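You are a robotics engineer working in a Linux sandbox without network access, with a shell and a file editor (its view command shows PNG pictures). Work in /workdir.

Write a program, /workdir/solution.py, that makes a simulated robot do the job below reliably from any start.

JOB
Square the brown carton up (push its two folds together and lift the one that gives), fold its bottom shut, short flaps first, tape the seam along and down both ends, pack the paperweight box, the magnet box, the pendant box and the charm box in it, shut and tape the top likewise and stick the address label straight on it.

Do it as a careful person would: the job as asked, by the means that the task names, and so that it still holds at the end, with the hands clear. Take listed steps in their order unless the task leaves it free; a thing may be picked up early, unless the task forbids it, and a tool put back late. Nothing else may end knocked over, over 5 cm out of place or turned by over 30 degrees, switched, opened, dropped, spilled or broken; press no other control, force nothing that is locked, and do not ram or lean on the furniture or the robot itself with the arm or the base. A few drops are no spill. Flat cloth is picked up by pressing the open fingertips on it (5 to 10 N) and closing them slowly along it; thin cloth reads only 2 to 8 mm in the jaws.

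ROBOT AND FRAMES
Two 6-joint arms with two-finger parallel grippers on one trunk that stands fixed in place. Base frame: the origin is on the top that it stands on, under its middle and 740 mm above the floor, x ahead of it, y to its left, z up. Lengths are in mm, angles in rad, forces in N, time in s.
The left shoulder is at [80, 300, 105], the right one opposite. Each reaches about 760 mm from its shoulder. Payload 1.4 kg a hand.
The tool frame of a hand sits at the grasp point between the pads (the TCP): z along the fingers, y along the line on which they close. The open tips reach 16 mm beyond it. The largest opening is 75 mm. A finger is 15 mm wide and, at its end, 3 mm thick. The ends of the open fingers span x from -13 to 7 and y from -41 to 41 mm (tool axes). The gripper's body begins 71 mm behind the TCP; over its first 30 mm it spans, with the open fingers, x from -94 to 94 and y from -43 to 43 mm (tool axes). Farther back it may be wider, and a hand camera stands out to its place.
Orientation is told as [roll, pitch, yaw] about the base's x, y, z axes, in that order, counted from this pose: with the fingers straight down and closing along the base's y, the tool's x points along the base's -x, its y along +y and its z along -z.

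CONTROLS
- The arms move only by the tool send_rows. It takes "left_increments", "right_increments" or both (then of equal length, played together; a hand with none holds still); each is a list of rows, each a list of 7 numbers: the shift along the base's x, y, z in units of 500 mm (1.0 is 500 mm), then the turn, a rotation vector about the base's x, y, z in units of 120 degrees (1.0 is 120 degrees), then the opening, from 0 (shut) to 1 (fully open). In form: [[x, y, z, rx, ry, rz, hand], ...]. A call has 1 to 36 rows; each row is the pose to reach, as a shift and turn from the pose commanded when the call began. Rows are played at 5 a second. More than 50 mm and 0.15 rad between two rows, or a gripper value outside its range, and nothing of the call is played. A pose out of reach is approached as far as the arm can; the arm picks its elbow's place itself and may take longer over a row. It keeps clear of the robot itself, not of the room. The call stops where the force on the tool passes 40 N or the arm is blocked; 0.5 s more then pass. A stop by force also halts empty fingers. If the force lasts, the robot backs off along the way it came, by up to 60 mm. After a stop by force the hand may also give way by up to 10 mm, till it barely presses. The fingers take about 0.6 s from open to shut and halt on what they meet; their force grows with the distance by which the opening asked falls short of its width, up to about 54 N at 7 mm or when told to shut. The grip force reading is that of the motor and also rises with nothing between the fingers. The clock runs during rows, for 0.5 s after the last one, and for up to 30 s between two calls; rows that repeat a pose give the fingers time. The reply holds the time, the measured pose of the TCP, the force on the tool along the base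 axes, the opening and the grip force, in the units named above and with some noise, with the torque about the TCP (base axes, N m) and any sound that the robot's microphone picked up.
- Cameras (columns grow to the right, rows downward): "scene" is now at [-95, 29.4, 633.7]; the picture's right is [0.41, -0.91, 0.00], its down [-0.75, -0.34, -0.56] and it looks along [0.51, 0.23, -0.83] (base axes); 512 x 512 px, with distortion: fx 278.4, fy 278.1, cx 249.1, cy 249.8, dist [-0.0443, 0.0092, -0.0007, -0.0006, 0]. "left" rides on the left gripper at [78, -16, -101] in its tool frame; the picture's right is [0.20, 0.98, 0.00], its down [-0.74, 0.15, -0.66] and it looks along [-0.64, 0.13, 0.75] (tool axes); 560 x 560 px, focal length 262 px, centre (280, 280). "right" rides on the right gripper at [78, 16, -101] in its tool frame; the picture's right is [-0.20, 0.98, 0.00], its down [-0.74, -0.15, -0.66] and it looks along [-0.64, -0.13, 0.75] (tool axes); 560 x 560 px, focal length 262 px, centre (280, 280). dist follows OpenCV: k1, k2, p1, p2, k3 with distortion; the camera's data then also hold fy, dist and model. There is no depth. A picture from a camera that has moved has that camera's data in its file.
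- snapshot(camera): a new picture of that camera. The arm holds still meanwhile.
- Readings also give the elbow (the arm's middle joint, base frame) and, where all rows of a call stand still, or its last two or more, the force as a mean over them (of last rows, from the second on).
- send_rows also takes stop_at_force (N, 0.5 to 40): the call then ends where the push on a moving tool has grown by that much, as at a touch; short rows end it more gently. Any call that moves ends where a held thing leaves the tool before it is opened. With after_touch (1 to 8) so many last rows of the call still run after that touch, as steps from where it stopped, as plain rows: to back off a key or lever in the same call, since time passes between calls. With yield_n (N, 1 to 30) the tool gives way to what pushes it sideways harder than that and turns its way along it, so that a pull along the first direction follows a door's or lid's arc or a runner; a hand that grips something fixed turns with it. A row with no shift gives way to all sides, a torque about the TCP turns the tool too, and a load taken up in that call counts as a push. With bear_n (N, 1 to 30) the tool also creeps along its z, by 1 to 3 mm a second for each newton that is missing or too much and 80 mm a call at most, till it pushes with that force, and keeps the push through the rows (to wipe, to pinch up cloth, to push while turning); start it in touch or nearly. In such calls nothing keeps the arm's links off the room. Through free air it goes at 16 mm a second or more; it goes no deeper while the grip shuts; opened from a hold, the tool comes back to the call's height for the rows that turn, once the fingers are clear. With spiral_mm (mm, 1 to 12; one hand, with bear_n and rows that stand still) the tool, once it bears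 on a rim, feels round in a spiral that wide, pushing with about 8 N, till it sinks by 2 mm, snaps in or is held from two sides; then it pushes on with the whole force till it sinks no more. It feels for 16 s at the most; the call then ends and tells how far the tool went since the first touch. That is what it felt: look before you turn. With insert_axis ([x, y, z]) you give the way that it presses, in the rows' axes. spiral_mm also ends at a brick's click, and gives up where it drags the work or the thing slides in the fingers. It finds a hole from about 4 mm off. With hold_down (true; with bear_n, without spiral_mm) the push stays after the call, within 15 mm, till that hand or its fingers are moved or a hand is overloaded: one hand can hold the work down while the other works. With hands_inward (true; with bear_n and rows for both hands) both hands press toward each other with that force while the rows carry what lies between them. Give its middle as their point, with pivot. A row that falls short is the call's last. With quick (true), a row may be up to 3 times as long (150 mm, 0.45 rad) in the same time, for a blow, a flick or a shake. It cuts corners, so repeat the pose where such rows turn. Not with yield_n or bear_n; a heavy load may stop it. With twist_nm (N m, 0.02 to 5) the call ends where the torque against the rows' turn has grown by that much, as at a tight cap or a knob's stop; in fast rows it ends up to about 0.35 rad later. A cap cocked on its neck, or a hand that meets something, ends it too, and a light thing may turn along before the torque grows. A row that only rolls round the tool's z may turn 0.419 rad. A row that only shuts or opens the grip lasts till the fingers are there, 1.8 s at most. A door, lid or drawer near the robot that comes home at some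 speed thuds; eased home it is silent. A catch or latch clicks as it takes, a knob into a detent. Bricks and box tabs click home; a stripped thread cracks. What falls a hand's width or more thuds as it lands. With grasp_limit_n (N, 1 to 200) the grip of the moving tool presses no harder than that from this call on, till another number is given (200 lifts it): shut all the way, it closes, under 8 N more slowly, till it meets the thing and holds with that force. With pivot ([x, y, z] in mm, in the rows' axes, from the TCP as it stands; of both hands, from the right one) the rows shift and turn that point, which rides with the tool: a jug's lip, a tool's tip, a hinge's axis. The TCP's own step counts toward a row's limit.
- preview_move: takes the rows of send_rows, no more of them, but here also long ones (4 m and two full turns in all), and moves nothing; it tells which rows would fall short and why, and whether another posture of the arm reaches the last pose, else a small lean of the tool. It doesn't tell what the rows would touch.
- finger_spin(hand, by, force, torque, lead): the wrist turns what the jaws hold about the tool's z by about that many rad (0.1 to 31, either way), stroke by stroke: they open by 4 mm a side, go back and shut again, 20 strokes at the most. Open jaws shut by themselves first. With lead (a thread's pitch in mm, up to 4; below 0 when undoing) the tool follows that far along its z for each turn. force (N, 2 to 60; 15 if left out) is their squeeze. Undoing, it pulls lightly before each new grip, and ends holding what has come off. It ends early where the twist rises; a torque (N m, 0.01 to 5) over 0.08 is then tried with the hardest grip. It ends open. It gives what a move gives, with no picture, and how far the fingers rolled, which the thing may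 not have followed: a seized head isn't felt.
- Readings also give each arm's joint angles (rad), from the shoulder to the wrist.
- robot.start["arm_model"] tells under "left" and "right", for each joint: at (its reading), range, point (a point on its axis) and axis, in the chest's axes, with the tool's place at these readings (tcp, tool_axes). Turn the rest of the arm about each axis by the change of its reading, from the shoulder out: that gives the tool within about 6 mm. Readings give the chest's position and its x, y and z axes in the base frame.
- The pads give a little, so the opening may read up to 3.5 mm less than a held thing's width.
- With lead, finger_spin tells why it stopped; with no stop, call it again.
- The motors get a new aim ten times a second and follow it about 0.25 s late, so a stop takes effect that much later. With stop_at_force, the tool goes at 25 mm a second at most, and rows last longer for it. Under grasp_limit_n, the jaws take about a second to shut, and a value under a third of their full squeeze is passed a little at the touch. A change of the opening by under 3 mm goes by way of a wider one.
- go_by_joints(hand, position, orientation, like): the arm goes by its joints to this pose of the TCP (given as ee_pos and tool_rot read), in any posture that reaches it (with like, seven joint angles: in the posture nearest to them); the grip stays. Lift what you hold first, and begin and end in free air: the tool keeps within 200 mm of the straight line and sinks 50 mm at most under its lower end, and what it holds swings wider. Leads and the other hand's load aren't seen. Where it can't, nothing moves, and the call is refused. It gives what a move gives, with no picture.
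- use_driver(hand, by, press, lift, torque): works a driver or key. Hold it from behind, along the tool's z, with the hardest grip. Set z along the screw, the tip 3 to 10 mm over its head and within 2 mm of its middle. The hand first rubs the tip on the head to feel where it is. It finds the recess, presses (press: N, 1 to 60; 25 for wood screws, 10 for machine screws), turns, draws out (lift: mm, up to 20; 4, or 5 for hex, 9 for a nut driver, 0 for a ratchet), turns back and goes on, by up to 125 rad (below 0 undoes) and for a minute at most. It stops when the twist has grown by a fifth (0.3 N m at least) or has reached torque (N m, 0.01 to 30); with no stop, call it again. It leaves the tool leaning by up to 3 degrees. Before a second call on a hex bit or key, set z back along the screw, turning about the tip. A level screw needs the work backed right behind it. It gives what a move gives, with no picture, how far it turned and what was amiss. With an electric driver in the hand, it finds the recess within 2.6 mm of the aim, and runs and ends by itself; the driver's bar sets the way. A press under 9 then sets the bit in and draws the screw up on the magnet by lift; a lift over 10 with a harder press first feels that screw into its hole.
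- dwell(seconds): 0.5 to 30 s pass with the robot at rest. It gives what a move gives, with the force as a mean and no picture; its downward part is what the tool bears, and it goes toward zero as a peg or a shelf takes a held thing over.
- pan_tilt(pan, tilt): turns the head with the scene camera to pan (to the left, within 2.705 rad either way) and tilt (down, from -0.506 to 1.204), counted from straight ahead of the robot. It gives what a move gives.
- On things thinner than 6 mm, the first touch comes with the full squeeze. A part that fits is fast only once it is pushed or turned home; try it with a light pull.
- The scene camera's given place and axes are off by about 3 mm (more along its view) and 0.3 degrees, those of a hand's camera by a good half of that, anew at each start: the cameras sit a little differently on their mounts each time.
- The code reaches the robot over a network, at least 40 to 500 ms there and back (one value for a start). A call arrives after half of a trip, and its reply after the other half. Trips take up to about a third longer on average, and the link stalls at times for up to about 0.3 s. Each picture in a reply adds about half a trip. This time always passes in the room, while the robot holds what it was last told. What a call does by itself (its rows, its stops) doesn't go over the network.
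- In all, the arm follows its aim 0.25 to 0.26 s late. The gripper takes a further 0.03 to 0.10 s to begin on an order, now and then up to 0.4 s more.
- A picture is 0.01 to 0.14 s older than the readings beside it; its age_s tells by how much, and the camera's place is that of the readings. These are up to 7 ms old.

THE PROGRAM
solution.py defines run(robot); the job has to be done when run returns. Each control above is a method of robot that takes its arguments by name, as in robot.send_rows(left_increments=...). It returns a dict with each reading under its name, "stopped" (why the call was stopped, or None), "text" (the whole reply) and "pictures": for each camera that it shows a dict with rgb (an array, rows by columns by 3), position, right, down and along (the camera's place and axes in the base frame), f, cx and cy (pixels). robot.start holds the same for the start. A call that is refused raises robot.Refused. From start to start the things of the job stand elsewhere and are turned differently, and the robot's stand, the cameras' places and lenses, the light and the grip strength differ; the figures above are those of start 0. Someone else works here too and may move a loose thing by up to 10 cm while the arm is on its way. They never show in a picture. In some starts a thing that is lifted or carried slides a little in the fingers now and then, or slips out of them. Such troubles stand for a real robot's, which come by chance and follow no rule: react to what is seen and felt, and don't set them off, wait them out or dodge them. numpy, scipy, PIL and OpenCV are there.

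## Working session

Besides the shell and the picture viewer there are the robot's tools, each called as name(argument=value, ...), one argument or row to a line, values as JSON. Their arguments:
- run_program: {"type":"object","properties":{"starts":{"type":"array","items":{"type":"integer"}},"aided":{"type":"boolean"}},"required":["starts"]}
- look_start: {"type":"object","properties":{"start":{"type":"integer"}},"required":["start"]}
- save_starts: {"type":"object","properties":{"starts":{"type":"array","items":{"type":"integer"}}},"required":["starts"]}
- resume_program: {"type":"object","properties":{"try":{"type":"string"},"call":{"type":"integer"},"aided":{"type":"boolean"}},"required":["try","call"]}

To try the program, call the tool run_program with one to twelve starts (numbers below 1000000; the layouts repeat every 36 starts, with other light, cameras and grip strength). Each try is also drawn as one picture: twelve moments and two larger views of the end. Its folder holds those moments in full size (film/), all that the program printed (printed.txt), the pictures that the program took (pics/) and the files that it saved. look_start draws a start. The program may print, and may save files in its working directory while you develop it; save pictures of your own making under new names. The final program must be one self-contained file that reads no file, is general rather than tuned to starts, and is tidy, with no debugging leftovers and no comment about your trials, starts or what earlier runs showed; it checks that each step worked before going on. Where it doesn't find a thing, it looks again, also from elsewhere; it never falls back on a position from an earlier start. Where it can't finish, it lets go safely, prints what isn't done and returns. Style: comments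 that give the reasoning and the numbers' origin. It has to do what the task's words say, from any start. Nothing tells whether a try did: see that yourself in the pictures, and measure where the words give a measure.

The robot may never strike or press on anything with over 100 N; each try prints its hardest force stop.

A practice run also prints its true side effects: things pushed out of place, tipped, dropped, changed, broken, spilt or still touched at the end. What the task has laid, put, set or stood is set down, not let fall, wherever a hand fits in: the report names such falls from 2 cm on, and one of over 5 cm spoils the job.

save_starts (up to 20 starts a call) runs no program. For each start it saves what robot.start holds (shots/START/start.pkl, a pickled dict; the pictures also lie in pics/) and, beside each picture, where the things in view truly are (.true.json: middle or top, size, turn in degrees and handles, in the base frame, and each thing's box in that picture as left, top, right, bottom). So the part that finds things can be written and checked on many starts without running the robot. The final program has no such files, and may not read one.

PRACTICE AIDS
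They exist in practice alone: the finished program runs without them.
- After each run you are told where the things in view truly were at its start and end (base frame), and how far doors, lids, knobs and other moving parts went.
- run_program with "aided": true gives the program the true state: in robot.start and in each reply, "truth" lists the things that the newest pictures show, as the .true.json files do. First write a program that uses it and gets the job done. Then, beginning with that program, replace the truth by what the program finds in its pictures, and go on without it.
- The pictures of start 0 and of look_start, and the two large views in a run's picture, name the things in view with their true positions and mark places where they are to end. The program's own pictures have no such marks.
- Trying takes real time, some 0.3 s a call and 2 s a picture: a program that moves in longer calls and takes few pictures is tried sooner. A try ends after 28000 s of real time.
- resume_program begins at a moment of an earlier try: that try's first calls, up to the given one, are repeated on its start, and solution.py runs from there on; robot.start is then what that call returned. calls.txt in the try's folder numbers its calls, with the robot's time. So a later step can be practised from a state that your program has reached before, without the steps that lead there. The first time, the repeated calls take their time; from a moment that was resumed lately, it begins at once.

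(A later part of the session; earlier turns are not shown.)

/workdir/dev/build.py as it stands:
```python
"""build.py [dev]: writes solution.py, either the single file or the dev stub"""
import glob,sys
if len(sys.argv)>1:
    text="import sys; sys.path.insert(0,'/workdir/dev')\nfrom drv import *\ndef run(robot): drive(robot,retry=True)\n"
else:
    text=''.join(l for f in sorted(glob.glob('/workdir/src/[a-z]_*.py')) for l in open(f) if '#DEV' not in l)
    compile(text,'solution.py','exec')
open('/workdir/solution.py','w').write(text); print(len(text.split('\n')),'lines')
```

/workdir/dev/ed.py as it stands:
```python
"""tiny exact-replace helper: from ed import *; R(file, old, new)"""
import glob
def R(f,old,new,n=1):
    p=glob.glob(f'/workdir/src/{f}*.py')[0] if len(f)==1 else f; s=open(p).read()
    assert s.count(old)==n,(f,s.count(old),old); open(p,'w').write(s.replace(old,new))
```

View /workdir/pics/m2.png

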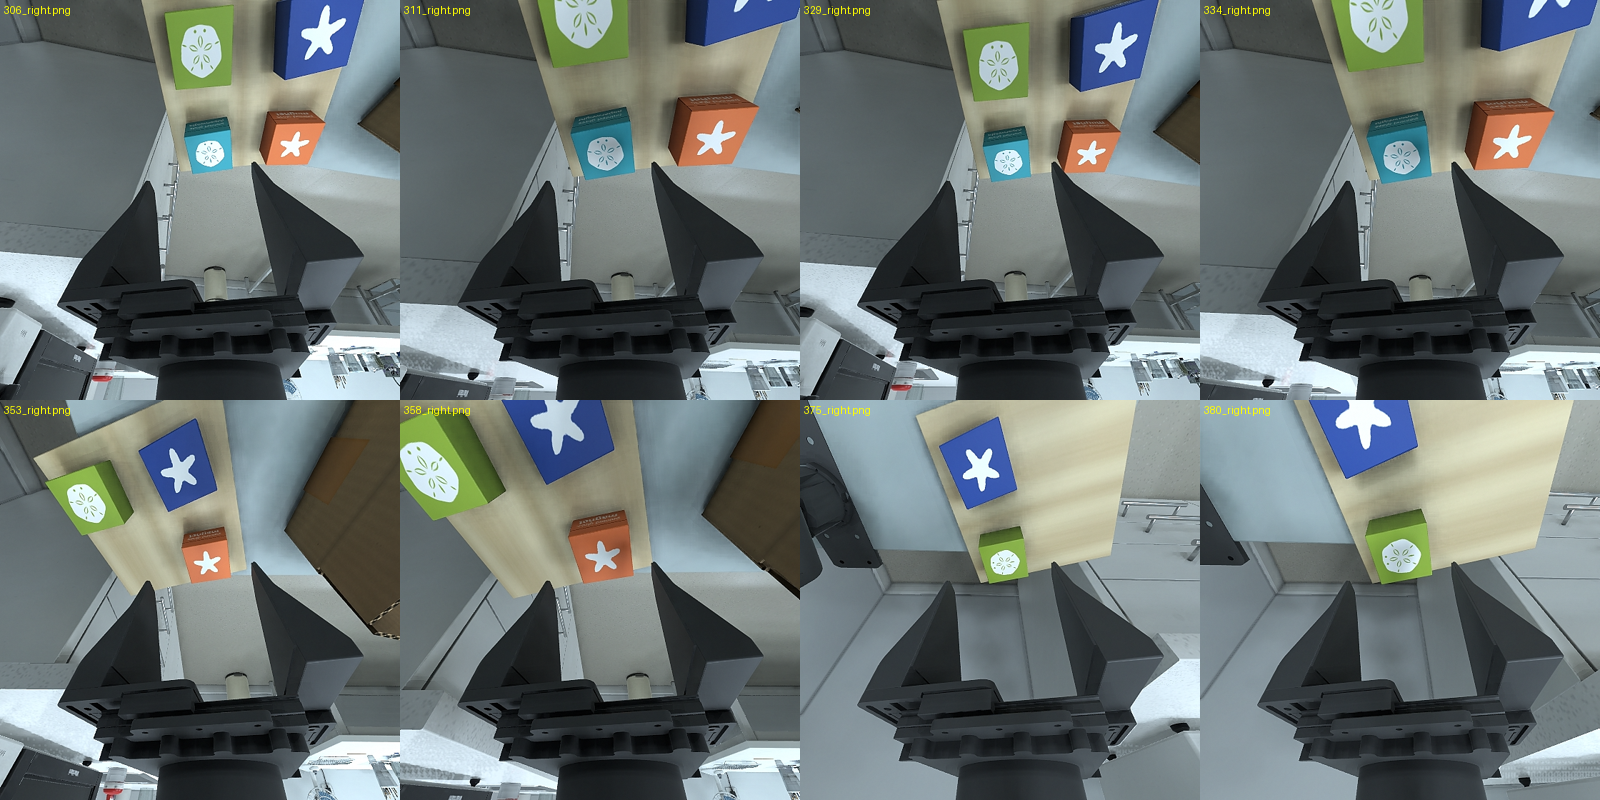

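```bash
cd /workdir/dev && python - <<'E'
from ed import *
R('d',"chance = np.random.default_rng(2)","chance = np.random.default_rng(2 + self.tries)      # a step begun again looks from other places")
E
cd /workdir && python dev/build.py && diff sol_117.py solution.py; python -m pyflakes solution.py 2>/dev/null | head; grep -n -i "truth\|#DEV\|trial\|start [0-9]\|earlier run\|open(\|pickle\|TODO" solution.py | head; grep -n "print(" solution.py; python -c "import solution"; cp solution.py sol_119.py; cp -r src src_119; python -c "
print([5004+36*k+l for k,l in enumerate([3,5,10,18,21,22,25,27,30,33,35])], 5004%36)"
```

```text
2207 lines
549,550c549,550
<         if colour == 'dark':
<             return ((strength < .25) & (light < -.5)).astype(np.float32)
---
>         if colour == 'dark':        # the feeder; the robot's joints and fingers are as dark
>             return ((strength < .25) & (light < -.5)).astype(np.float32) * (1 - self.robot())
1053c1053
<         chance = np.random.default_rng(2)
---
>         chance = np.random.default_rng(2 + self.tries)      # a step begun again looks from other places
2195:                print(f'While {name}: {trouble}.')
2200:                print(f'While letting go: {trouble}.')
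2201:            print('Not done:', '; '.join(name for name, _ in steps[done:]) + '.')
[5007, 5045, 5086, 5130, 5169, 5206, 5245, 5283, 5322, 5361, 5399] 0
```

run_program(
  starts=[4262,5007,5045,5086,5130,5169,5206,5245,5283,5322,5361,5399],
)

```text
start 4262: the program ran to its end; ended at 1023 s after 541 calls; force stops 0; side effects: none; picture: runs/119_start4262/film.png
truly, at the start (base frame, mm): paperweight box middle [225.0, 14.0, 28.0], turned -176.0 degrees; brown carton inside top [272.0, 210.0, 74.0], turned 90.0 degrees; magnet box middle [125.0, 12.0, 28.0], turned 176.0 degrees; pendant box middle [227.0, -86.0, 28.0], turned 179.0 degrees; charm box middle [127.0, -88.0, 28.0], turned -173.0 degrees; address label middle [258.0, 675.0, 75.0], turned 90.0 degrees; brown carton back bottom flap middle [313.0, 350.0, 11.0], turned to 0.0 degrees (shut 90.0, open 0.0); brown carton front bottom flap middle [313.0, 210.0, 2.0], turned to 0.0 degrees (shut 90.0, open 0.0); brown carton left bottom flap middle [309.0, 180.0, 8.0], turned to 0.0 degrees (shut 90.0, open 0.0); brown carton back wall middle [227.0, 350.0, 11.0], turned to 178.0 degrees (shut 90.0, open 0.0); brown carton left wall middle [227.0, 180.0, 8.0], turned to 2.0 degrees (shut 90.0, open 0.0); brown carton back top flap middle [141.0, 350.0, 11.0], turned to 0.0 degrees (shut 90.0, open 0.0); brown carton front top flap middle [141.0, 210.0, 2.0], turned to 0.0 degrees (shut 90.0, open 0.0); brown carton left top flap middle [145.0, 180.0, 8.0], turned to 0.0 degrees (shut 90.0, open 0.0); red tape gun middle [192.0, 535.0, 29.0], turned 180.0 degrees; goods board middle [176.0, -37.0, 4.0], turned -179.0 degrees
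truly, at the end (base frame, mm): brown carton middle [310.0, 137.0, 52.0], turned -169.0 degrees; address label middle [287.0, 209.0, 105.0], turned -78.0 degrees; brown carton back top flap middle [286.0, 242.0, 103.0], turned to 90.0 degrees (shut 90.0, open 0.0); brown carton back wall middle [279.0, 277.0, 52.0], turned to 91.5 degrees (shut 90.0, open 0.0); brown carton right top flap middle [229.0, 195.0, 98.0], turned to 92.2 degrees (shut 90.0, open 0.0); brown carton front top flap middle [303.0, 172.0, 103.0], turned to 90.3 degrees (shut 90.0, open 0.0); red tape gun middle [192.0, 539.0, 29.0], turned -179.0 degrees; brown carton right wall middle [194.0, 188.0, 52.0], turned to 88.5 degrees (shut 90.0, open 0.0); label feeder middle [232.0, 675.0, 38.0], turned 90.0 degrees
truly, parts that move: brown carton back bottom flap turns from 90 (shut) to 0 (open) degrees: 0 at the start, -1.3 to 90.4 on the way, 90 at the end; brown carton front bottom flap turns from 90 (shut) to 0 (open) degrees: 0 at the start, 0 to 90.4 on the way, 90.1 at the end; brown carton left bottom flap turns from 90 (shut) to 0 (open) degrees: 0 at the start, 0 to 172 on the way, 89.7 at the end; brown carton back wall turns from 90 (shut) to 0 (open) degrees: 178 at the start, 45 to 178 on the way, 91.5 at the end; brown carton left wall turns from 90 (shut) to 0 (open) degrees: 2 at the start, 2 to 135 on the way, 88.5 at the end; brown carton back top flap turns from 90 (shut) to 0 (open) degrees: 0 at the start, -1.3 to 90.3 on the way, 90 at the end; brown carton front top flap turns from 90 (shut) to 0 (open) degrees: 0 at the start, -0.1 to 90.4 on the way, 90.3 at the end; brown carton left top flap turns from 90 (shut) to 0 (open) degrees: 0 at the start, -1.5 to 127.7 on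 the way, 90 at the end

start 5007: the program ran to its end; ended at 918 s after 595 calls; force stops 0; side effects: none; picture: runs/119_start5007/film.png
truly, at the start (base frame, mm): paperweight box middle [311.0, -450.0, 28.0], turned -171.0 degrees; brown carton inside top [233.0, -157.0, 74.0], turned -169.0 degrees; magnet box middle [212.0, -461.0, 28.0], turned -179.0 degrees; pendant box middle [322.0, -550.0, 28.0], turned -176.0 degrees; charm box middle [223.0, -561.0, 28.0], turned -168.0 degrees; address label middle [239.0, 286.0, 75.0], turned 65.0 degrees; goods board middle [267.0, -506.0, 4.0], turned -174.0 degrees; label feeder middle [216.0, 297.0, 38.0], turned 65.0 degrees; red tape gun middle [227.0, 92.0, 29.0], turned -177.0 degrees; brown carton back top flap middle [119.0, -311.0, 11.0], turned to 0.0 degrees (shut 90.0, open 0.0); brown carton front top flap middle [257.0, -285.0, 2.0], turned to 0.0 degrees (shut 90.0, open 0.0); brown carton left top flap middle [286.0, -276.0, 8.0], turned to 0.0 degrees (shut 90.0, open 0.0); brown carton back wall middle [104.0, -226.0, 11.0], turned to 178.0 degrees (shut 90.0, open 0.0); brown carton left bottom flap middle [256.0, -114.0, 8.0], turned to 0.0 degrees (shut 90.0, open 0.0)
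truly, at the end (base frame, mm): address label middle [308.0, -78.0, 105.0], turned -77.0 degrees; label feeder middle [216.0, 297.0, 38.0], turned 65.0 degrees; goods board middle [267.0, -506.0, 4.0], turned -174.0 degrees; brown carton front top flap middle [321.0, -118.0, 103.0], turned to 90.3 degrees (shut 90.0, open 0.0); brown carton right top flap middle [245.0, -98.0, 99.0], turned to 91.1 degrees (shut 90.0, open 0.0); brown carton right wall middle [210.0, -107.0, 52.0], turned to 87.6 degrees (shut 90.0, open 0.0); brown carton back top flap middle [298.0, -49.0, 103.0], turned to 90.1 degrees (shut 90.0, open 0.0); red tape gun middle [230.0, 92.0, 29.0], turned -176.0 degrees; brown carton left wall middle [408.0, -59.0, 52.0], turned to 87.6 degrees (shut 90.0, open 0.0)
truly, parts that move: brown carton back top flap turns from 90 (shut) to 0 (open) degrees: 0 at the start, -1.5 to 90.3 on the way, 90.1 at the end; brown carton front top flap turns from 90 (shut) to 0 (open) degrees: 0 at the start, 0 to 90.4 on the way, 90.3 at the end; brown carton left top flap turns from 90 (shut) to 0 (open) degrees: 0 at the start, -1.5 to 127.5 on the way, 90 at the end; brown carton back wall turns from 90 (shut) to 0 (open) degrees: 178 at the start, 45 to 178 on the way, 92.4 at the end; brown carton left bottom flap turns from 90 (shut) to 0 (open) degrees: 0 at the start, 0 to 172 on the way, 89.8 at the end; brown carton left wall turns from 90 (shut) to 0 (open) degrees: 2 at the start, 2 to 135 on the way, 87.6 at the end; brown carton front bottom flap turns from 90 (shut) to 0 (open) degrees: 0 at the start, -0.1 to 90.4 on the way, 90.1 at the end; brown carton back bottom flap turns from 90 (shut) to 0 (open) degrees: 0 at the start, -0.4 to 90.4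 on the way, 90 at the end

start 5045: the program ran to its end; ended at 831 s after 540 calls; force stops 0; side effects: none; picture: runs/119_start5045/film.png
truly, at the start (base frame, mm): paperweight box middle [235.0, -52.0, 28.0], turned 5.0 degrees; brown carton inside top [269.0, 225.0, 74.0], turned 92.0 degrees; magnet box middle [335.0, -50.0, 28.0], turned -3.0 degrees; pendant box middle [233.0, 48.0, 28.0], turned 0.0 degrees; charm box middle [333.0, 50.0, 28.0], turned 8.0 degrees; address label middle [282.0, 682.0, 75.0], turned 85.0 degrees; brown carton back bottom flap middle [306.0, 366.0, 11.0], turned to 0.0 degrees (shut 90.0, open 0.0); brown carton front bottom flap middle [310.0, 226.0, 2.0], turned to 0.0 degrees (shut 90.0, open 0.0); brown carton left bottom flap middle [308.0, 196.0, 8.0], turned to 0.0 degrees (shut 90.0, open 0.0); brown carton back wall middle [220.0, 363.0, 11.0], turned to 178.0 degrees (shut 90.0, open 0.0); brown carton left wall middle [225.0, 193.0, 8.0], turned to 2.0 degrees (shut 90.0, open 0.0); brown carton back top flap middle [133.0, 360.0, 11.0], turned to 0.0 degrees (shut 90.0, open 0.0); brown carton front top flap middle [138.0, 221.0, 2.0], turned to 0.0 degrees (shut 90.0, open 0.0); brown carton left top flap middle [143.0, 191.0, 8.0], turned to 0.0 degrees (shut 90.0, open 0.0); goods board middle [284.0, -1.0, 4.0], turned 2.0 degrees; red tape gun middle [175.0, 533.0, 29.0], turned -179.0 degrees
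truly, at the end (base frame, mm): brown carton middle [309.0, 163.0, 52.0], turned -170.0 degrees; address label middle [289.0, 233.0, 105.0], turned -79.0 degrees; brown carton back top flap middle [284.0, 268.0, 103.0], turned to 90.1 degrees (shut 90.0, open 0.0); brown carton back wall middle [278.0, 303.0, 52.0], turned to 92.8 degrees (shut 90.0, open 0.0); brown carton right top flap middle [228.0, 223.0, 99.0], turned to 90.8 degrees (shut 90.0, open 0.0); brown carton front top flap middle [303.0, 198.0, 103.0], turned to 90.3 degrees (shut 90.0, open 0.0); red tape gun middle [170.0, 537.0, 29.0], turned -179.0 degrees; brown carton right wall middle [193.0, 215.0, 52.0], turned to 87.2 degrees (shut 90.0, open 0.0); label feeder middle [256.0, 685.0, 38.0], turned 85.0 degrees
truly, parts that move: brown carton back bottom flap turns from 90 (shut) to 0 (open) degrees: 0 at the start, -0.5 to 90.4 on the way, 90 at the end; brown carton front bottom flap turns from 90 (shut) to 0 (open) degrees: 0 at the start, -0.4 to 90.4 on the way, 90.1 at the end; brown carton left bottom flap turns from 90 (shut) to 0 (open) degrees: 0 at the start, 0 to 171.8 on the way, 89.8 at the end; brown carton back wall turns from 90 (shut) to 0 (open) degrees: 178 at the start, 45 to 178 on the way, 92.8 at the end; brown carton left wall turns from 90 (shut) to 0 (open) degrees: 2 at the start, 2 to 135 on the way, 87.3 at the end; brown carton back top flap turns from 90 (shut) to 0 (open) degrees: 0 at the start, -1.8 to 90.3 on the way, 90.1 at the end; brown carton front top flap turns from 90 (shut) to 0 (open) degrees: 0 at the start, -0.7 to 90.4 on the way, 90.3 at the end; brown carton left top flap turns from 90 (shut) to 0 (open) degrees: 0 at the start, -2.2 to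 134.1 on the way, 90 at the end

start 5086: the program ran to its end; ended at 957 s after 591 calls; force stops 0; side effects: none; picture: runs/119_start5086/film.png
truly, at the start (base frame, mm): paperweight box middle [116.0, -616.0, 28.0], turned 23.0 degrees; brown carton inside top [319.0, -189.0, 74.0], turned 176.0 degrees; magnet box middle [210.0, -582.0, 28.0], turned 15.0 degrees; pendant box middle [82.0, -523.0, 28.0], turned 18.0 degrees; charm box middle [175.0, -488.0, 28.0], turned 26.0 degrees; address label middle [331.0, 150.0, 75.0], turned 105.0 degrees; brown carton left top flap middle [340.0, -318.0, 8.0], turned to 0.0 degrees (shut 90.0, open 0.0); brown carton left wall middle [346.0, -236.0, 8.0], turned to 2.0 degrees (shut 90.0, open 0.0); brown carton front top flap middle [310.0, -320.0, 2.0], turned to 0.0 degrees (shut 90.0, open 0.0); brown carton left bottom flap middle [351.0, -154.0, 8.0], turned to 0.0 degrees (shut 90.0, open 0.0); label feeder middle [306.0, 143.0, 38.0], turned 105.0 degrees; brown carton front bottom flap middle [321.0, -148.0, 2.0], turned to 0.0 degrees (shut 90.0, open 0.0); brown carton back top flap middle [171.0, -311.0, 11.0], turned to 0.0 degrees (shut 90.0, open 0.0); brown carton back wall middle [176.0, -225.0, 11.0], turned to 178.0 degrees (shut 90.0, open 0.0); brown carton back bottom flap middle [182.0, -139.0, 11.0], turned to 0.0 degrees (shut 90.0, open 0.0); red tape gun middle [219.0, -23.0, 29.0], turned 174.0 degrees
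truly, at the end (base frame, mm): brown carton middle [315.0, -266.0, 52.0], turned -171.0 degrees; address label middle [300.0, -190.0, 108.0], turned 103.0 degrees; brown carton front top flap middle [309.0, -231.0, 103.0], turned to 90.3 degrees (shut 90.0, open 0.0); brown carton right top flap middle [236.0, -206.0, 98.0], turned to 91.5 degrees (shut 90.0, open 0.0); brown carton back top flap middle [293.0, -160.0, 103.0], turned to 89.8 degrees (shut 90.0, open 0.0); brown carton right wall middle [201.0, -212.0, 52.0], turned to 88.2 degrees (shut 90.0, open 0.0); goods board middle [146.0, -552.0, 4.0], turned 20.0 degrees; label feeder middle [306.0, 143.0, 38.0], turned 105.0 degrees; brown carton back wall middle [287.0, -125.0, 52.0], turned to 91.8 degrees (shut 90.0, open 0.0)
truly, parts that move: brown carton left top flap turns from 90 (shut) to 0 (open) degrees: 0 at the start, -1.5 to 128.8 on the way, 90 at the end; brown carton left wall turns from 90 (shut) to 0 (open) degrees: 2 at the start, 2 to 135 on the way, 88.2 at the end; brown carton front top flap turns from 90 (shut) to 0 (open) degrees: 0 at the start, -0.1 to 90.4 on the way, 90.3 at the end; brown carton left bottom flap turns from 90 (shut) to 0 (open) degrees: 0 at the start, 0 to 172 on the way, 89.7 at the end; brown carton front bottom flap turns from 90 (shut) to 0 (open) degrees: 0 at the start, 0 to 90.4 on the way, 90.1 at the end; brown carton back top flap turns from 90 (shut) to 0 (open) degrees: 0 at the start, -1.3 to 90 on the way, 89.8 at the end; brown carton back wall turns from 90 (shut) to 0 (open) degrees: 178 at the start, 45 to 178 on the way, 91.8 at the end; brown carton back bottom flap turns from 90 (shut) to 0 (open) degrees: 0 at the start, -0.9 to 90.3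 on the way, 90 at the end
While packing the goods: the magnet box has moved.

start 5130: the program ran to its end; ended at 899 s after 542 calls; force stops 0; side effects: none; picture: runs/119_start5130/film.png
truly, at the start (base frame, mm): paperweight box middle [179.0, -66.0, 28.0], turned -65.0 degrees; brown carton inside top [290.0, 201.0, 74.0], turned 71.0 degrees; magnet box middle [216.0, -159.0, 28.0], turned -73.0 degrees; pendant box middle [272.0, -29.0, 28.0], turned -70.0 degrees; charm box middle [309.0, -122.0, 28.0], turned -62.0 degrees; address label middle [251.0, 690.0, 75.0], turned 100.0 degrees; brown carton back bottom flap middle [375.0, 320.0, 11.0], turned to 0.0 degrees (shut 90.0, open 0.0); brown carton back wall middle [293.0, 347.0, 11.0], turned to 178.0 degrees (shut 90.0, open 0.0); brown carton front bottom flap middle [330.0, 187.0, 2.0], turned to 0.0 degrees (shut 90.0, open 0.0); brown carton left bottom flap middle [316.0, 160.0, 8.0], turned to 0.0 degrees (shut 90.0, open 0.0); brown carton left wall middle [238.0, 186.0, 8.0], turned to 2.0 degrees (shut 90.0, open 0.0); brown carton back top flap middle [211.0, 375.0, 11.0], turned to 0.0 degrees (shut 90.0, open 0.0); brown carton front top flap middle [166.0, 242.0, 2.0], turned to 0.0 degrees (shut 90.0, open 0.0); brown carton left top flap middle [160.0, 213.0, 8.0], turned to 0.0 degrees (shut 90.0, open 0.0); goods board middle [244.0, -94.0, 4.0], turned -68.0 degrees; red tape gun middle [164.0, 511.0, 29.0], turned -178.0 degrees
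truly, at the end (base frame, mm): brown carton middle [312.0, 89.0, 52.0], turned -168.0 degrees; address label middle [288.0, 162.0, 105.0], turned -78.0 degrees; brown carton back top flap middle [283.0, 193.0, 103.0], turned to 90.0 degrees (shut 90.0, open 0.0); red tape gun middle [157.0, 513.0, 29.0], turned -179.0 degrees; brown carton right top flap middle [229.0, 146.0, 98.0], turned to 91.5 degrees (shut 90.0, open 0.0); brown carton front top flap middle [305.0, 124.0, 103.0], turned to 90.3 degrees (shut 90.0, open 0.0); label feeder middle [225.0, 685.0, 38.0], turned 100.0 degrees; brown carton right wall middle [194.0, 137.0, 52.0], turned to 87.2 degrees (shut 90.0, open 0.0); goods board middle [241.0, -96.0, 4.0], turned -68.0 degrees
truly, parts that move: brown carton back bottom flap turns from 90 (shut) to 0 (open) degrees: 0 at the start, -1.5 to 90.5 on the way, 90 at the end; brown carton back wall turns from 90 (shut) to 0 (open) degrees: 178 at the start, 45 to 178 on the way, 92.8 at the end; brown carton front bottom flap turns from 90 (shut) to 0 (open) degrees: 0 at the start, -1.5 to 90.4 on the way, 90.1 at the end; brown carton left bottom flap turns from 90 (shut) to 0 (open) degrees: 0 at the start, 0 to 171.9 on the way, 89.7 at the end; brown carton left wall turns from 90 (shut) to 0 (open) degrees: 2 at the start, 2 to 135 on the way, 87.2 at the end; brown carton back top flap turns from 90 (shut) to 0 (open) degrees: 0 at the start, -0.7 to 90.3 on the way, 90 at the end; brown carton front top flap turns from 90 (shut) to 0 (open) degrees: 0 at the start, -0.4 to 90.4 on the way, 90.3 at the end; brown carton left top flap turns from 90 (shut) to 0 (open) degrees: 0 at the start, -1.6 to 129.8 on the way, 90 at the end

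start 5169: the program ran to its end; ended at 969 s after 557 calls; force stops 0; side effects: none; picture: runs/119_start5169/film.png
truly, at the start (base frame, mm): paperweight box middle [322.0, 20.0, 28.0], turned -104.0 degrees; brown carton inside top [317.0, 215.0, 74.0], turned 101.0 degrees; magnet box middle [292.0, -75.0, 28.0], turned -112.0 degrees; pendant box middle [417.0, -10.0, 28.0], turned -109.0 degrees; charm box middle [387.0, -105.0, 28.0], turned -101.0 degrees; address label middle [346.0, 689.0, 75.0], turned 82.0 degrees; brown carton back bottom flap middle [332.0, 360.0, 11.0], turned to 0.0 degrees (shut 90.0, open 0.0); brown carton front bottom flap middle [358.0, 222.0, 2.0], turned to 0.0 degrees (shut 90.0, open 0.0); brown carton left bottom flap middle [359.0, 192.0, 8.0], turned to 0.0 degrees (shut 90.0, open 0.0); brown carton back wall middle [247.0, 344.0, 11.0], turned to 178.0 degrees (shut 90.0, open 0.0); brown carton left wall middle [278.0, 177.0, 8.0], turned to 2.0 degrees (shut 90.0, open 0.0); brown carton back top flap middle [162.0, 328.0, 11.0], turned to 0.0 degrees (shut 90.0, open 0.0); brown carton front top flap middle [188.0, 191.0, 2.0], turned to 0.0 degrees (shut 90.0, open 0.0); brown carton left top flap middle [197.0, 162.0, 8.0], turned to 0.0 degrees (shut 90.0, open 0.0); red tape gun middle [302.0, 518.0, 29.0], turned -177.0 degrees; goods board middle [354.0, -43.0, 4.0], turned -107.0 degrees
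truly, at the end (base frame, mm): brown carton middle [310.0, 141.0, 52.0], turned -168.0 degrees; address label middle [285.0, 211.0, 105.0], turned -79.0 degrees; brown carton back top flap middle [284.0, 246.0, 103.0], turned to 90.1 degrees (shut 90.0, open 0.0); brown carton back wall middle [277.0, 281.0, 52.0], turned to 91.6 degrees (shut 90.0, open 0.0); red tape gun middle [305.0, 523.0, 29.0], turned -178.0 degrees; brown carton right top flap middle [229.0, 198.0, 98.0], turned to 92.1 degrees (shut 90.0, open 0.0); brown carton front top flap middle [303.0, 176.0, 103.0], turned to 90.3 degrees (shut 90.0, open 0.0); brown carton right wall middle [194.0, 190.0, 52.0], turned to 88.4 degrees (shut 90.0, open 0.0); label feeder middle [320.0, 693.0, 38.0], turned 82.0 degrees; goods board middle [353.0, -45.0, 4.0], turned -108.0 degrees
truly, parts that move: brown carton back bottom flap turns from 90 (shut) to 0 (open) degrees: 0 at the start, -1 to 90.5 on the way, 90 at the end; brown carton front bottom flap turns from 90 (shut) to 0 (open) degrees: 0 at the start, 0 to 90.5 on the way, 90.1 at the end; brown carton left bottom flap turns from 90 (shut) to 0 (open) degrees: 0 at the start, 0 to 172 on the way, 89.8 at the end; brown carton back wall turns from 90 (shut) to 0 (open) degrees: 178 at the start, 45 to 178 on the way, 91.6 at the end; brown carton left wall turns from 90 (shut) to 0 (open) degrees: 2 at the start, 2 to 135 on the way, 88.4 at the end; brown carton back top flap turns from 90 (shut) to 0 (open) degrees: 0 at the start, -0.6 to 90.3 on the way, 90.1 at the end; brown carton front top flap turns from 90 (shut) to 0 (open) degrees: 0 at the start, 0 to 90.4 on the way, 90.3 at the end; brown carton left top flap turns from 90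 (shut) to 0 (open) degrees: 0 at the start, -1.5 to 135.3 on the way, 90 at the end
While putting the board and the gun back: the board has moved.

start 5206: the program ran to its end; ended at 964 s after 552 calls; force stops 0; side effects: none; picture: runs/119_start5206/film.png
truly, at the start (base frame, mm): paperweight box middle [173.0, -712.0, 28.0], turned -33.0 degrees; brown carton inside top [282.0, -338.0, 74.0], turned 82.0 degrees; magnet box middle [253.0, -771.0, 28.0], turned -41.0 degrees; pendant box middle [232.0, -631.0, 28.0], turned -38.0 degrees; charm box middle [313.0, -691.0, 28.0], turned -30.0 degrees; address label middle [324.0, 129.0, 75.0], turned 85.0 degrees; brown carton front bottom flap middle [323.0, -343.0, 2.0], turned to 0.0 degrees (shut 90.0, open 0.0); brown carton back bottom flap middle [341.0, -204.0, 11.0], turned to 0.0 degrees (shut 90.0, open 0.0); brown carton left bottom flap middle [315.0, -372.0, 8.0], turned to 0.0 degrees (shut 90.0, open 0.0); brown carton back wall middle [256.0, -193.0, 11.0], turned to 178.0 degrees (shut 90.0, open 0.0); label feeder middle [299.0, 131.0, 38.0], turned 85.0 degrees; brown carton left wall middle [234.0, -362.0, 8.0], turned to 2.0 degrees (shut 90.0, open 0.0); brown carton front top flap middle [152.0, -320.0, 2.0], turned to 0.0 degrees (shut 90.0, open 0.0); brown carton left top flap middle [152.0, -351.0, 8.0], turned to 0.0 degrees (shut 90.0, open 0.0); brown carton back top flap middle [170.0, -182.0, 11.0], turned to 0.0 degrees (shut 90.0, open 0.0); red tape gun middle [225.0, -15.0, 29.0], turned 180.0 degrees
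truly, at the end (base frame, mm): brown carton middle [313.0, -268.0, 52.0], turned -169.0 degrees; address label middle [298.0, -196.0, 105.0], turned 101.0 degrees; brown carton front top flap middle [306.0, -233.0, 103.0], turned to 90.3 degrees (shut 90.0, open 0.0); brown carton right top flap middle [231.0, -209.0, 98.0], turned to 92.1 degrees (shut 90.0, open 0.0); brown carton left top flap middle [362.0, -187.0, 99.0], turned to 90.0 degrees (shut 90.0, open 0.0); brown carton back top flap middle [286.0, -163.0, 103.0], turned to 90.1 degrees (shut 90.0, open 0.0); brown carton right wall middle [196.0, -217.0, 52.0], turned to 87.2 degrees (shut 90.0, open 0.0); brown carton left wall middle [396.0, -179.0, 52.0], turned to 87.2 degrees (shut 90.0, open 0.0); brown carton back wall middle [280.0, -128.0, 52.0], turned to 92.8 degrees (shut 90.0, open 0.0); brown carton back bottom flap middle [286.0, -163.0, 2.0], turned to 90.0 degrees (shut 90.0, open 0.0); label feeder middle [299.0, 131.0, 38.0], turned 85.0 degrees; goods board middle [243.0, -701.0, 4.0], turned -36.0 degrees
truly, parts that move: brown carton front bottom flap turns from 90 (shut) to 0 (open) degrees: 0 at the start, -0.5 to 90.5 on the way, 90 at the end; brown carton back bottom flap turns from 90 (shut) to 0 (open) degrees: 0 at the start, -0.4 to 90.5 on the way, 90 at the end; brown carton left bottom flap turns from 90 (shut) to 0 (open) degrees: 0 at the start, 0 to 172 on the way, 89.7 at the end; brown carton back wall turns from 90 (shut) to 0 (open) degrees: 178 at the start, 45 to 178 on the way, 92.8 at the end; brown carton left wall turns from 90 (shut) to 0 (open) degrees: 2 at the start, 2 to 135 on the way, 87.2 at the end; brown carton front top flap turns from 90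 (shut) to 0 (open) degrees: 0 at the start, 0 to 90.4 on the way, 90.3 at the end; brown carton left top flap turns from 90 (shut) to 0 (open) degrees: 0 at the start, -1.5 to 129.7 on the way, 90 at the end; brown carton back top flap turns from 90 (shut) to 0 (open) degrees: 0 at the start, -0.7 to 90.3 on the way, 90.1 at the end

start 5245: the program ran to its end; ended at 869 s after 538 calls; force stops 0; side effects: none; picture: runs/119_start5245/film.png
truly, at the start (base frame, mm): paperweight box middle [250.0, -59.0, 28.0], turned -169.0 degrees; brown carton inside top [264.0, 166.0, 74.0], turned 98.0 degrees; magnet box middle [150.0, -72.0, 28.0], turned -177.0 degrees; pendant box middle [263.0, -158.0, 28.0], turned -174.0 degrees; charm box middle [164.0, -171.0, 28.0], turned -166.0 degrees; address label middle [274.0, 691.0, 75.0], turned 99.0 degrees; brown carton back bottom flap middle [285.0, 311.0, 11.0], turned to 0.0 degrees (shut 90.0, open 0.0); brown carton front bottom flap middle [305.0, 172.0, 2.0], turned to 0.0 degrees (shut 90.0, open 0.0); brown carton left bottom flap middle [306.0, 142.0, 8.0], turned to 0.0 degrees (shut 90.0, open 0.0); brown carton back wall middle [199.0, 298.0, 11.0], turned to 178.0 degrees (shut 90.0, open 0.0); brown carton left wall middle [224.0, 130.0, 8.0], turned to 2.0 degrees (shut 90.0, open 0.0); goods board middle [207.0, -115.0, 4.0], turned -172.0 degrees; brown carton back top flap middle [114.0, 285.0, 11.0], turned to 0.0 degrees (shut 90.0, open 0.0); brown carton front top flap middle [134.0, 147.0, 2.0], turned to 0.0 degrees (shut 90.0, open 0.0); red tape gun middle [189.0, 509.0, 29.0], turned -178.0 degrees; brown carton left top flap middle [143.0, 118.0, 8.0],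 turned to 0.0 degrees (shut 90.0, open 0.0)
truly, at the end (base frame, mm): brown carton middle [312.0, 58.0, 52.0], turned -169.0 degrees; address label middle [288.0, 131.0, 105.0], turned -78.0 degrees; red tape gun middle [184.0, 512.0, 29.0], turned -179.0 degrees; brown carton back top flap middle [284.0, 163.0, 103.0], turned to 90.1 degrees (shut 90.0, open 0.0); brown carton back wall middle [277.0, 198.0, 52.0], turned to 92.8 degrees (shut 90.0, open 0.0); brown carton right top flap middle [229.0, 117.0, 98.0], turned to 91.1 degrees (shut 90.0, open 0.0); brown carton front top flap middle [305.0, 93.0, 103.0], turned to 90.3 degrees (shut 90.0, open 0.0); label feeder middle [248.0, 688.0, 38.0], turned 99.0 degrees; brown carton right wall middle [194.0, 108.0, 52.0], turned to 87.2 degrees (shut 90.0, open 0.0); goods board middle [211.0, -123.0, 4.0], turned -172.0 degrees
truly, parts that move: brown carton back bottom flap turns from 90 (shut) to 0 (open) degrees: 0 at the start, 0 to 90.5 on the way, 90 at the end; brown carton front bottom flap turns from 90 (shut) to 0 (open) degrees: 0 at the start, -0.3 to 90.4 on the way, 90 at the end; brown carton left bottom flap turns from 90 (shut) to 0 (open) degrees: 0 at the start, 0 to 172 on the way, 89.7 at the end; brown carton back wall turns from 90 (shut) to 0 (open) degrees: 178 at the start, 45 to 178 on the way, 92.8 at the end; brown carton left wall turns from 90 (shut) to 0 (open) degrees: 2 at the start, 2 to 135 on the way, 87.2 at the end; brown carton back top flap turns from 90 (shut) to 0 (open) degrees: 0 at the start, -0.1 to 90.3 on the way, 90.1 at the end; brown carton front top flap turns from 90 (shut) to 0 (open) degrees: 0 at the start, 0 to 90.4 on the way, 90.3 at the end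; brown carton left top flap turns from 90 (shut) to 0 (open) degrees: 0 at the start, -1.5 to 129.8 on the way, 90 at the end

start 5283: the program ran to its end; ended at 947 s after 574 calls; force stops 0; side effects: none; picture: runs/119_start5283/film.png
truly, at the start (base frame, mm): paperweight box middle [131.0, -116.0, 28.0], turned 1.0 degrees; brown carton inside top [248.0, 231.0, 74.0], turned 92.0 degrees; magnet box middle [231.0, -120.0, 28.0], turned -7.0 degrees; pendant box middle [134.0, -16.0, 28.0], turned -4.0 degrees; charm box middle [234.0, -20.0, 28.0], turned 4.0 degrees; address label middle [312.0, 691.0, 75.0], turned 94.0 degrees; brown carton front bottom flap middle [289.0, 233.0, 2.0], turned to 0.0 degrees (shut 90.0, open 0.0); brown carton back bottom flap middle [284.0, 373.0, 11.0], turned to 0.0 degrees (shut 90.0, open 0.0); brown carton left bottom flap middle [287.0, 202.0, 8.0], turned to 0.0 degrees (shut 90.0, open 0.0); brown carton back wall middle [198.0, 369.0, 11.0], turned to 178.0 degrees (shut 90.0, open 0.0); brown carton left wall middle [204.0, 199.0, 8.0], turned to 2.0 degrees (shut 90.0, open 0.0); brown carton front top flap middle [117.0, 226.0, 2.0], turned to 0.0 degrees (shut 90.0, open 0.0); brown carton left top flap middle [122.0, 196.0, 8.0], turned to 0.0 degrees (shut 90.0, open 0.0); brown carton back top flap middle [111.0, 366.0, 11.0], turned to 0.0 degrees (shut 90.0, open 0.0); goods board middle [182.0, -68.0, 4.0], turned -2.0 degrees; red tape gun middle [165.0, 537.0, 29.0], turned -179.0 degrees
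truly, at the end (base frame, mm): brown carton middle [310.0, 100.0, 52.0], turned -169.0 degrees; address label middle [291.0, 173.0, 109.0], turned -80.0 degrees; brown carton back top flap middle [283.0, 205.0, 103.0], turned to 89.7 degrees (shut 90.0, open 0.0); brown carton back wall middle [276.0, 240.0, 52.0], turned to 92.8 degrees (shut 90.0, open 0.0); red tape gun middle [166.0, 539.0, 29.0], turned -178.0 degrees; brown carton right top flap middle [228.0, 158.0, 98.0], turned to 91.7 degrees (shut 90.0, open 0.0); brown carton front top flap middle [303.0, 135.0, 103.0], turned to 90.3 degrees (shut 90.0, open 0.0); label feeder middle [286.0, 689.0, 38.0], turned 94.0 degrees; brown carton right wall middle [193.0, 150.0, 52.0], turned to 87.2 degrees (shut 90.0, open 0.0); goods board middle [187.0, -74.0, 4.0], turned -2.0 degrees
truly, parts that move: brown carton front bottom flap turns from 90 (shut) to 0 (open) degrees: 0 at the start, -0.1 to 90.4 on the way, 90.1 at the end; brown carton back bottom flap turns from 90 (shut) to 0 (open) degrees: 0 at the start, -0.7 to 90.3 on the way, 90 at the end; brown carton left bottom flap turns from 90 (shut) to 0 (open) degrees: 0 at the start, 0 to 172 on the way, 89.7 at the end; brown carton back wall turns from 90 (shut) to 0 (open) degrees: 178 at the start, 45 to 178 on the way, 92.8 at the end; brown carton left wall turns from 90 (shut) to 0 (open) degrees: 2 at the start, 2 to 135 on the way, 87.2 at the end; brown carton front top flap turns from 90 (shut) to 0 (open) degrees: 0 at the start, -0.6 to 90.4 on the way, 90.3 at the end; brown carton left top flap turns from 90 (shut) to 0 (open) degrees: 0 at the start, -1.5 to 130.9 on the way, 90 at the end; brown carton back top flap turns from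 90 (shut) to 0 (open) degrees: 0 at the start, -1.2 to 90.1 on the way, 89.7 at the end

start 5322: the program ran to its end; ended at 1008 s after 545 calls; force stops 0; side effects: none; picture: runs/119_start5322/film.png
truly, at the start (base frame, mm): brown carton middle [241.0, 203.0, 2.0], turned 74.0 degrees; paperweight box middle [220.0, 8.0, 28.0], turned -112.0 degrees; brown carton inside top [284.0, 191.0, 74.0], turned 74.0 degrees; magnet box middle [177.0, -82.0, 28.0], turned -120.0 degrees; pendant box middle [311.0, -35.0, 28.0], turned -117.0 degrees; charm box middle [268.0, -125.0, 28.0], turned -109.0 degrees; address label middle [197.0, 679.0, 75.0], turned 89.0 degrees; brown carton back bottom flap middle [362.0, 314.0, 11.0], turned to 0.0 degrees (shut 90.0, open 0.0); brown carton back wall middle [279.0, 338.0, 11.0], turned to 178.0 degrees (shut 90.0, open 0.0); brown carton front bottom flap middle [324.0, 180.0, 2.0], turned to 0.0 degrees (shut 90.0, open 0.0); brown carton left bottom flap middle [312.0, 152.0, 8.0], turned to 0.0 degrees (shut 90.0, open 0.0); brown carton left wall middle [233.0, 174.0, 8.0], turned to 2.0 degrees (shut 90.0, open 0.0); brown carton back top flap middle [196.0, 361.0, 11.0], turned to 0.0 degrees (shut 90.0, open 0.0); brown carton front top flap middle [158.0, 226.0, 2.0], turned to 0.0 degrees (shut 90.0, open 0.0); brown carton left top flap middle [154.0, 196.0, 8.0], turned to 0.0 degrees (shut 90.0, open 0.0); goods board middle [244.0, -59.0, 4.0], turned -115.0 degrees
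truly, at the end (base frame, mm): brown carton middle [312.0, 141.0, 52.0], turned -169.0 degrees; address label middle [293.0, 217.0, 105.0], turned -79.0 degrees; brown carton back top flap middle [285.0, 246.0, 103.0], turned to 90.0 degrees (shut 90.0, open 0.0); brown carton back wall middle [279.0, 281.0, 52.0], turned to 92.7 degrees (shut 90.0, open 0.0); brown carton right top flap middle [230.0, 201.0, 98.0], turned to 92.3 degrees (shut 90.0, open 0.0); brown carton front top flap middle [305.0, 176.0, 103.0], turned to 90.3 degrees (shut 90.0, open 0.0); red tape gun middle [209.0, 528.0, 29.0], turned 174.0 degrees; brown carton right wall middle [195.0, 193.0, 52.0], turned to 87.3 degrees (shut 90.0, open 0.0); label feeder middle [171.0, 679.0, 38.0], turned 89.0 degrees; goods board middle [244.0, -60.0, 4.0], turned -115.0 degrees
truly, parts that move: brown carton back bottom flap turns from 90 (shut) to 0 (open) degrees: 0 at the start, -0.6 to 90.4 on the way, 90 at the end; brown carton back wall turns from 90 (shut) to 0 (open) degrees: 178 at the start, 45 to 178 on the way, 92.7 at the end; brown carton front bottom flap turns from 90 (shut) to 0 (open) degrees: 0 at the start, 0 to 90.6 on the way, 90 at the end; brown carton left bottom flap turns from 90 (shut) to 0 (open) degrees: 0 at the start, 0 to 172 on the way, 89.7 at the end; brown carton left wall turns from 90 (shut) to 0 (open) degrees: 2 at the start, 2 to 135 on the way, 87.3 at the end; brown carton back top flap turns from 90 (shut) to 0 (open) degrees: 0 at the start, -1.2 to 90.3 on the way, 90 at the end; brown carton front top flap turns from 90 (shut) to 0 (open) degrees: 0 at the start, -0.4 to 90.4 on the way, 90.3 at the end; brown carton left top flap turns from 90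 (shut) to 0 (open) degrees: 0 at the start, -1.5 to 127.5 on the way, 90 at the end

start 5361: the program ran to its end; ended at 999 s after 584 calls; force stops 0; side effects: none; picture: runs/119_start5361/film.png
truly, at the start (base frame, mm): paperweight box middle [256.0, -19.0, 28.0], turned -154.0 degrees; brown carton inside top [242.0, 202.0, 74.0], turned 92.0 degrees; magnet box middle [164.0, -58.0, 28.0], turned -162.0 degrees; pendant box middle [295.0, -111.0, 28.0], turned -159.0 degrees; charm box middle [203.0, -150.0, 28.0], turned -151.0 degrees; address label middle [209.0, 712.0, 75.0], turned 109.0 degrees; brown carton back bottom flap middle [280.0, 343.0, 11.0], turned to 0.0 degrees (shut 90.0, open 0.0); brown carton front bottom flap middle [284.0, 203.0, 2.0], turned to 0.0 degrees (shut 90.0, open 0.0); brown carton left bottom flap middle [281.0, 173.0, 8.0], turned to 0.0 degrees (shut 90.0, open 0.0); brown carton back wall middle [194.0, 341.0, 11.0], turned to 178.0 degrees (shut 90.0, open 0.0); brown carton left wall middle [198.0, 171.0, 8.0], turned to 2.0 degrees (shut 90.0, open 0.0); goods board middle [229.0, -85.0, 4.0], turned -157.0 degrees; brown carton back top flap middle [107.0, 338.0, 11.0], turned to 0.0 degrees (shut 90.0, open 0.0); brown carton front top flap middle [111.0, 198.0, 2.0], turned to 0.0 degrees (shut 90.0, open 0.0); brown carton left top flap middle [116.0, 168.0, 8.0], turned to 0.0 degrees (shut 90.0, open 0.0); red tape gun middle [188.0, 516.0, 29.0], turned 171.0 degrees
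truly, at the end (base frame, mm): brown carton middle [310.0, 104.0, 52.0], turned -170.0 degrees; address label middle [289.0, 178.0, 105.0], turned -83.0 degrees; brown carton back top flap middle [288.0, 210.0, 103.0], turned to 90.0 degrees (shut 90.0, open 0.0); brown carton back wall middle [281.0, 245.0, 52.0], turned to 91.4 degrees (shut 90.0, open 0.0); red tape gun middle [182.0, 526.0, 29.0], turned 170.0 degrees; brown carton right top flap middle [230.0, 164.0, 98.0], turned to 91.6 degrees (shut 90.0, open 0.0); brown carton front top flap middle [304.0, 139.0, 103.0], turned to 90.3 degrees (shut 90.0, open 0.0); brown carton right wall middle [195.0, 157.0, 52.0], turned to 88.6 degrees (shut 90.0, open 0.0); label feeder middle [185.0, 704.0, 38.0], turned 109.0 degrees; goods board middle [229.0, -87.0, 4.0], turned -157.0 degrees
truly, parts that move: brown carton back bottom flap turns from 90 (shut) to 0 (open) degrees: 0 at the start, -1.6 to 90.4 on the way, 90 at the end; brown carton front bottom flap turns from 90 (shut) to 0 (open) degrees: 0 at the start, -1.5 to 90.5 on the way, 90.1 at the end; brown carton left bottom flap turns from 90 (shut) to 0 (open) degrees: 0 at the start, 0 to 172 on the way, 89.7 at the end; brown carton back wall turns from 90 (shut) to 0 (open) degrees: 178 at the start, 45 to 178 on the way, 91.4 at the end; brown carton left wall turns from 90 (shut) to 0 (open) degrees: 2 at the start, 2 to 135 on the way, 88.6 at the end; brown carton back top flap turns from 90 (shut) to 0 (open) degrees: 0 at the start, -0.3 to 90.3 on the way, 90 at the end; brown carton front top flap turns from 90 (shut) to 0 (open) degrees: 0 at the start, -0.2 to 90.4 on the way, 90.3 at the end; brown carton left top flap turns from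 90 (shut) to 0 (open) degrees: 0 at the start, -1.4 to 125.9 on the way, 90 at the end
While packing the goods: a move ended early (stopped in row 4 (right hand): the held thing left the tool; the commanded pose is now the measured one).

start 5399: the program ran to its end; ended at 810 s after 537 calls; force stops 0; side effects: none; picture: runs/119_start5399/film.png
truly, at the start (base frame, mm): paperweight box middle [303.0, -63.0, 28.0], turned 149.0 degrees; brown carton inside top [304.0, 192.0, 74.0], turned 76.0 degrees; magnet box middle [220.0, -7.0, 28.0], turned 141.0 degrees; pendant box middle [247.0, -146.0, 28.0], turned 144.0 degrees; charm box middle [164.0, -90.0, 28.0], turned 152.0 degrees; address label middle [250.0, 705.0, 75.0], turned 101.0 degrees; brown carton back bottom flap middle [379.0, 317.0, 11.0], turned to 0.0 degrees (shut 90.0, open 0.0); brown carton back wall middle [295.0, 338.0, 11.0], turned to 178.0 degrees (shut 90.0, open 0.0); brown carton front bottom flap middle [344.0, 181.0, 2.0], turned to 0.0 degrees (shut 90.0, open 0.0); brown carton left bottom flap middle [333.0, 153.0, 8.0], turned to 0.0 degrees (shut 90.0, open 0.0); brown carton left wall middle [253.0, 174.0, 8.0], turned to 2.0 degrees (shut 90.0, open 0.0); brown carton back top flap middle [211.0, 360.0, 11.0], turned to 0.0 degrees (shut 90.0, open 0.0); brown carton front top flap middle [177.0, 224.0, 2.0], turned to 0.0 degrees (shut 90.0, open 0.0); brown carton left top flap middle [173.0, 194.0, 8.0], turned to 0.0 degrees (shut 90.0, open 0.0); goods board middle [234.0, -76.0, 4.0], turned 146.0 degrees; red tape gun middle [192.0, 520.0, 29.0], turned -175.0 degrees
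truly, at the end (base frame, mm): brown carton middle [311.0, 129.0, 52.0], turned -168.0 degrees; address label middle [291.0, 203.0, 105.0], turned -78.0 degrees; brown carton back top flap middle [282.0, 233.0, 103.0], turned to 90.0 degrees (shut 90.0, open 0.0); brown carton back wall middle [275.0, 268.0, 52.0], turned to 92.8 degrees (shut 90.0, open 0.0); red tape gun middle [190.0, 521.0, 29.0], turned -176.0 degrees; brown carton right top flap middle [228.0, 187.0, 99.0], turned to 90.5 degrees (shut 90.0, open 0.0); brown carton front top flap middle [304.0, 164.0, 103.0], turned to 90.3 degrees (shut 90.0, open 0.0); brown carton right wall middle [194.0, 178.0, 52.0], turned to 87.2 degrees (shut 90.0, open 0.0); label feeder middle [225.0, 700.0, 38.0], turned 101.0 degrees; goods board middle [231.0, -86.0, 4.0], turned 147.0 degrees
truly, parts that move: brown carton back bottom flap turns from 90 (shut) to 0 (open) degrees: 0 at the start, 0 to 90.4 on the way, 90 at the end; brown carton back wall turns from 90 (shut) to 0 (open) degrees: 178 at the start, 45 to 178 on the way, 92.8 at the end; brown carton front bottom flap turns from 90 (shut) to 0 (open) degrees: 0 at the start, -0.3 to 90.4 on the way, 90.1 at the end; brown carton left bottom flap turns from 90 (shut) to 0 (open) degrees: 0 at the start, 0 to 172 on the way, 89.7 at the end; brown carton left wall turns from 90 (shut) to 0 (open) degrees: 2 at the start, 2 to 135 on the way, 87.2 at the end; brown carton back top flap turns from 90 (shut) to 0 (open) degrees: 0 at the start, -1.3 to 90.3 on the way, 90 at the end; brown carton front top flap turns from 90 (shut) to 0 (open) degrees: 0 at the start, -2 to 90.4 on the way, 90.3 at the end; brown carton left top flap turns from 90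 (shut) to 0 (open) degrees: 0 at the start, -1.5 to 127.6 on the way, 90 at the end
```

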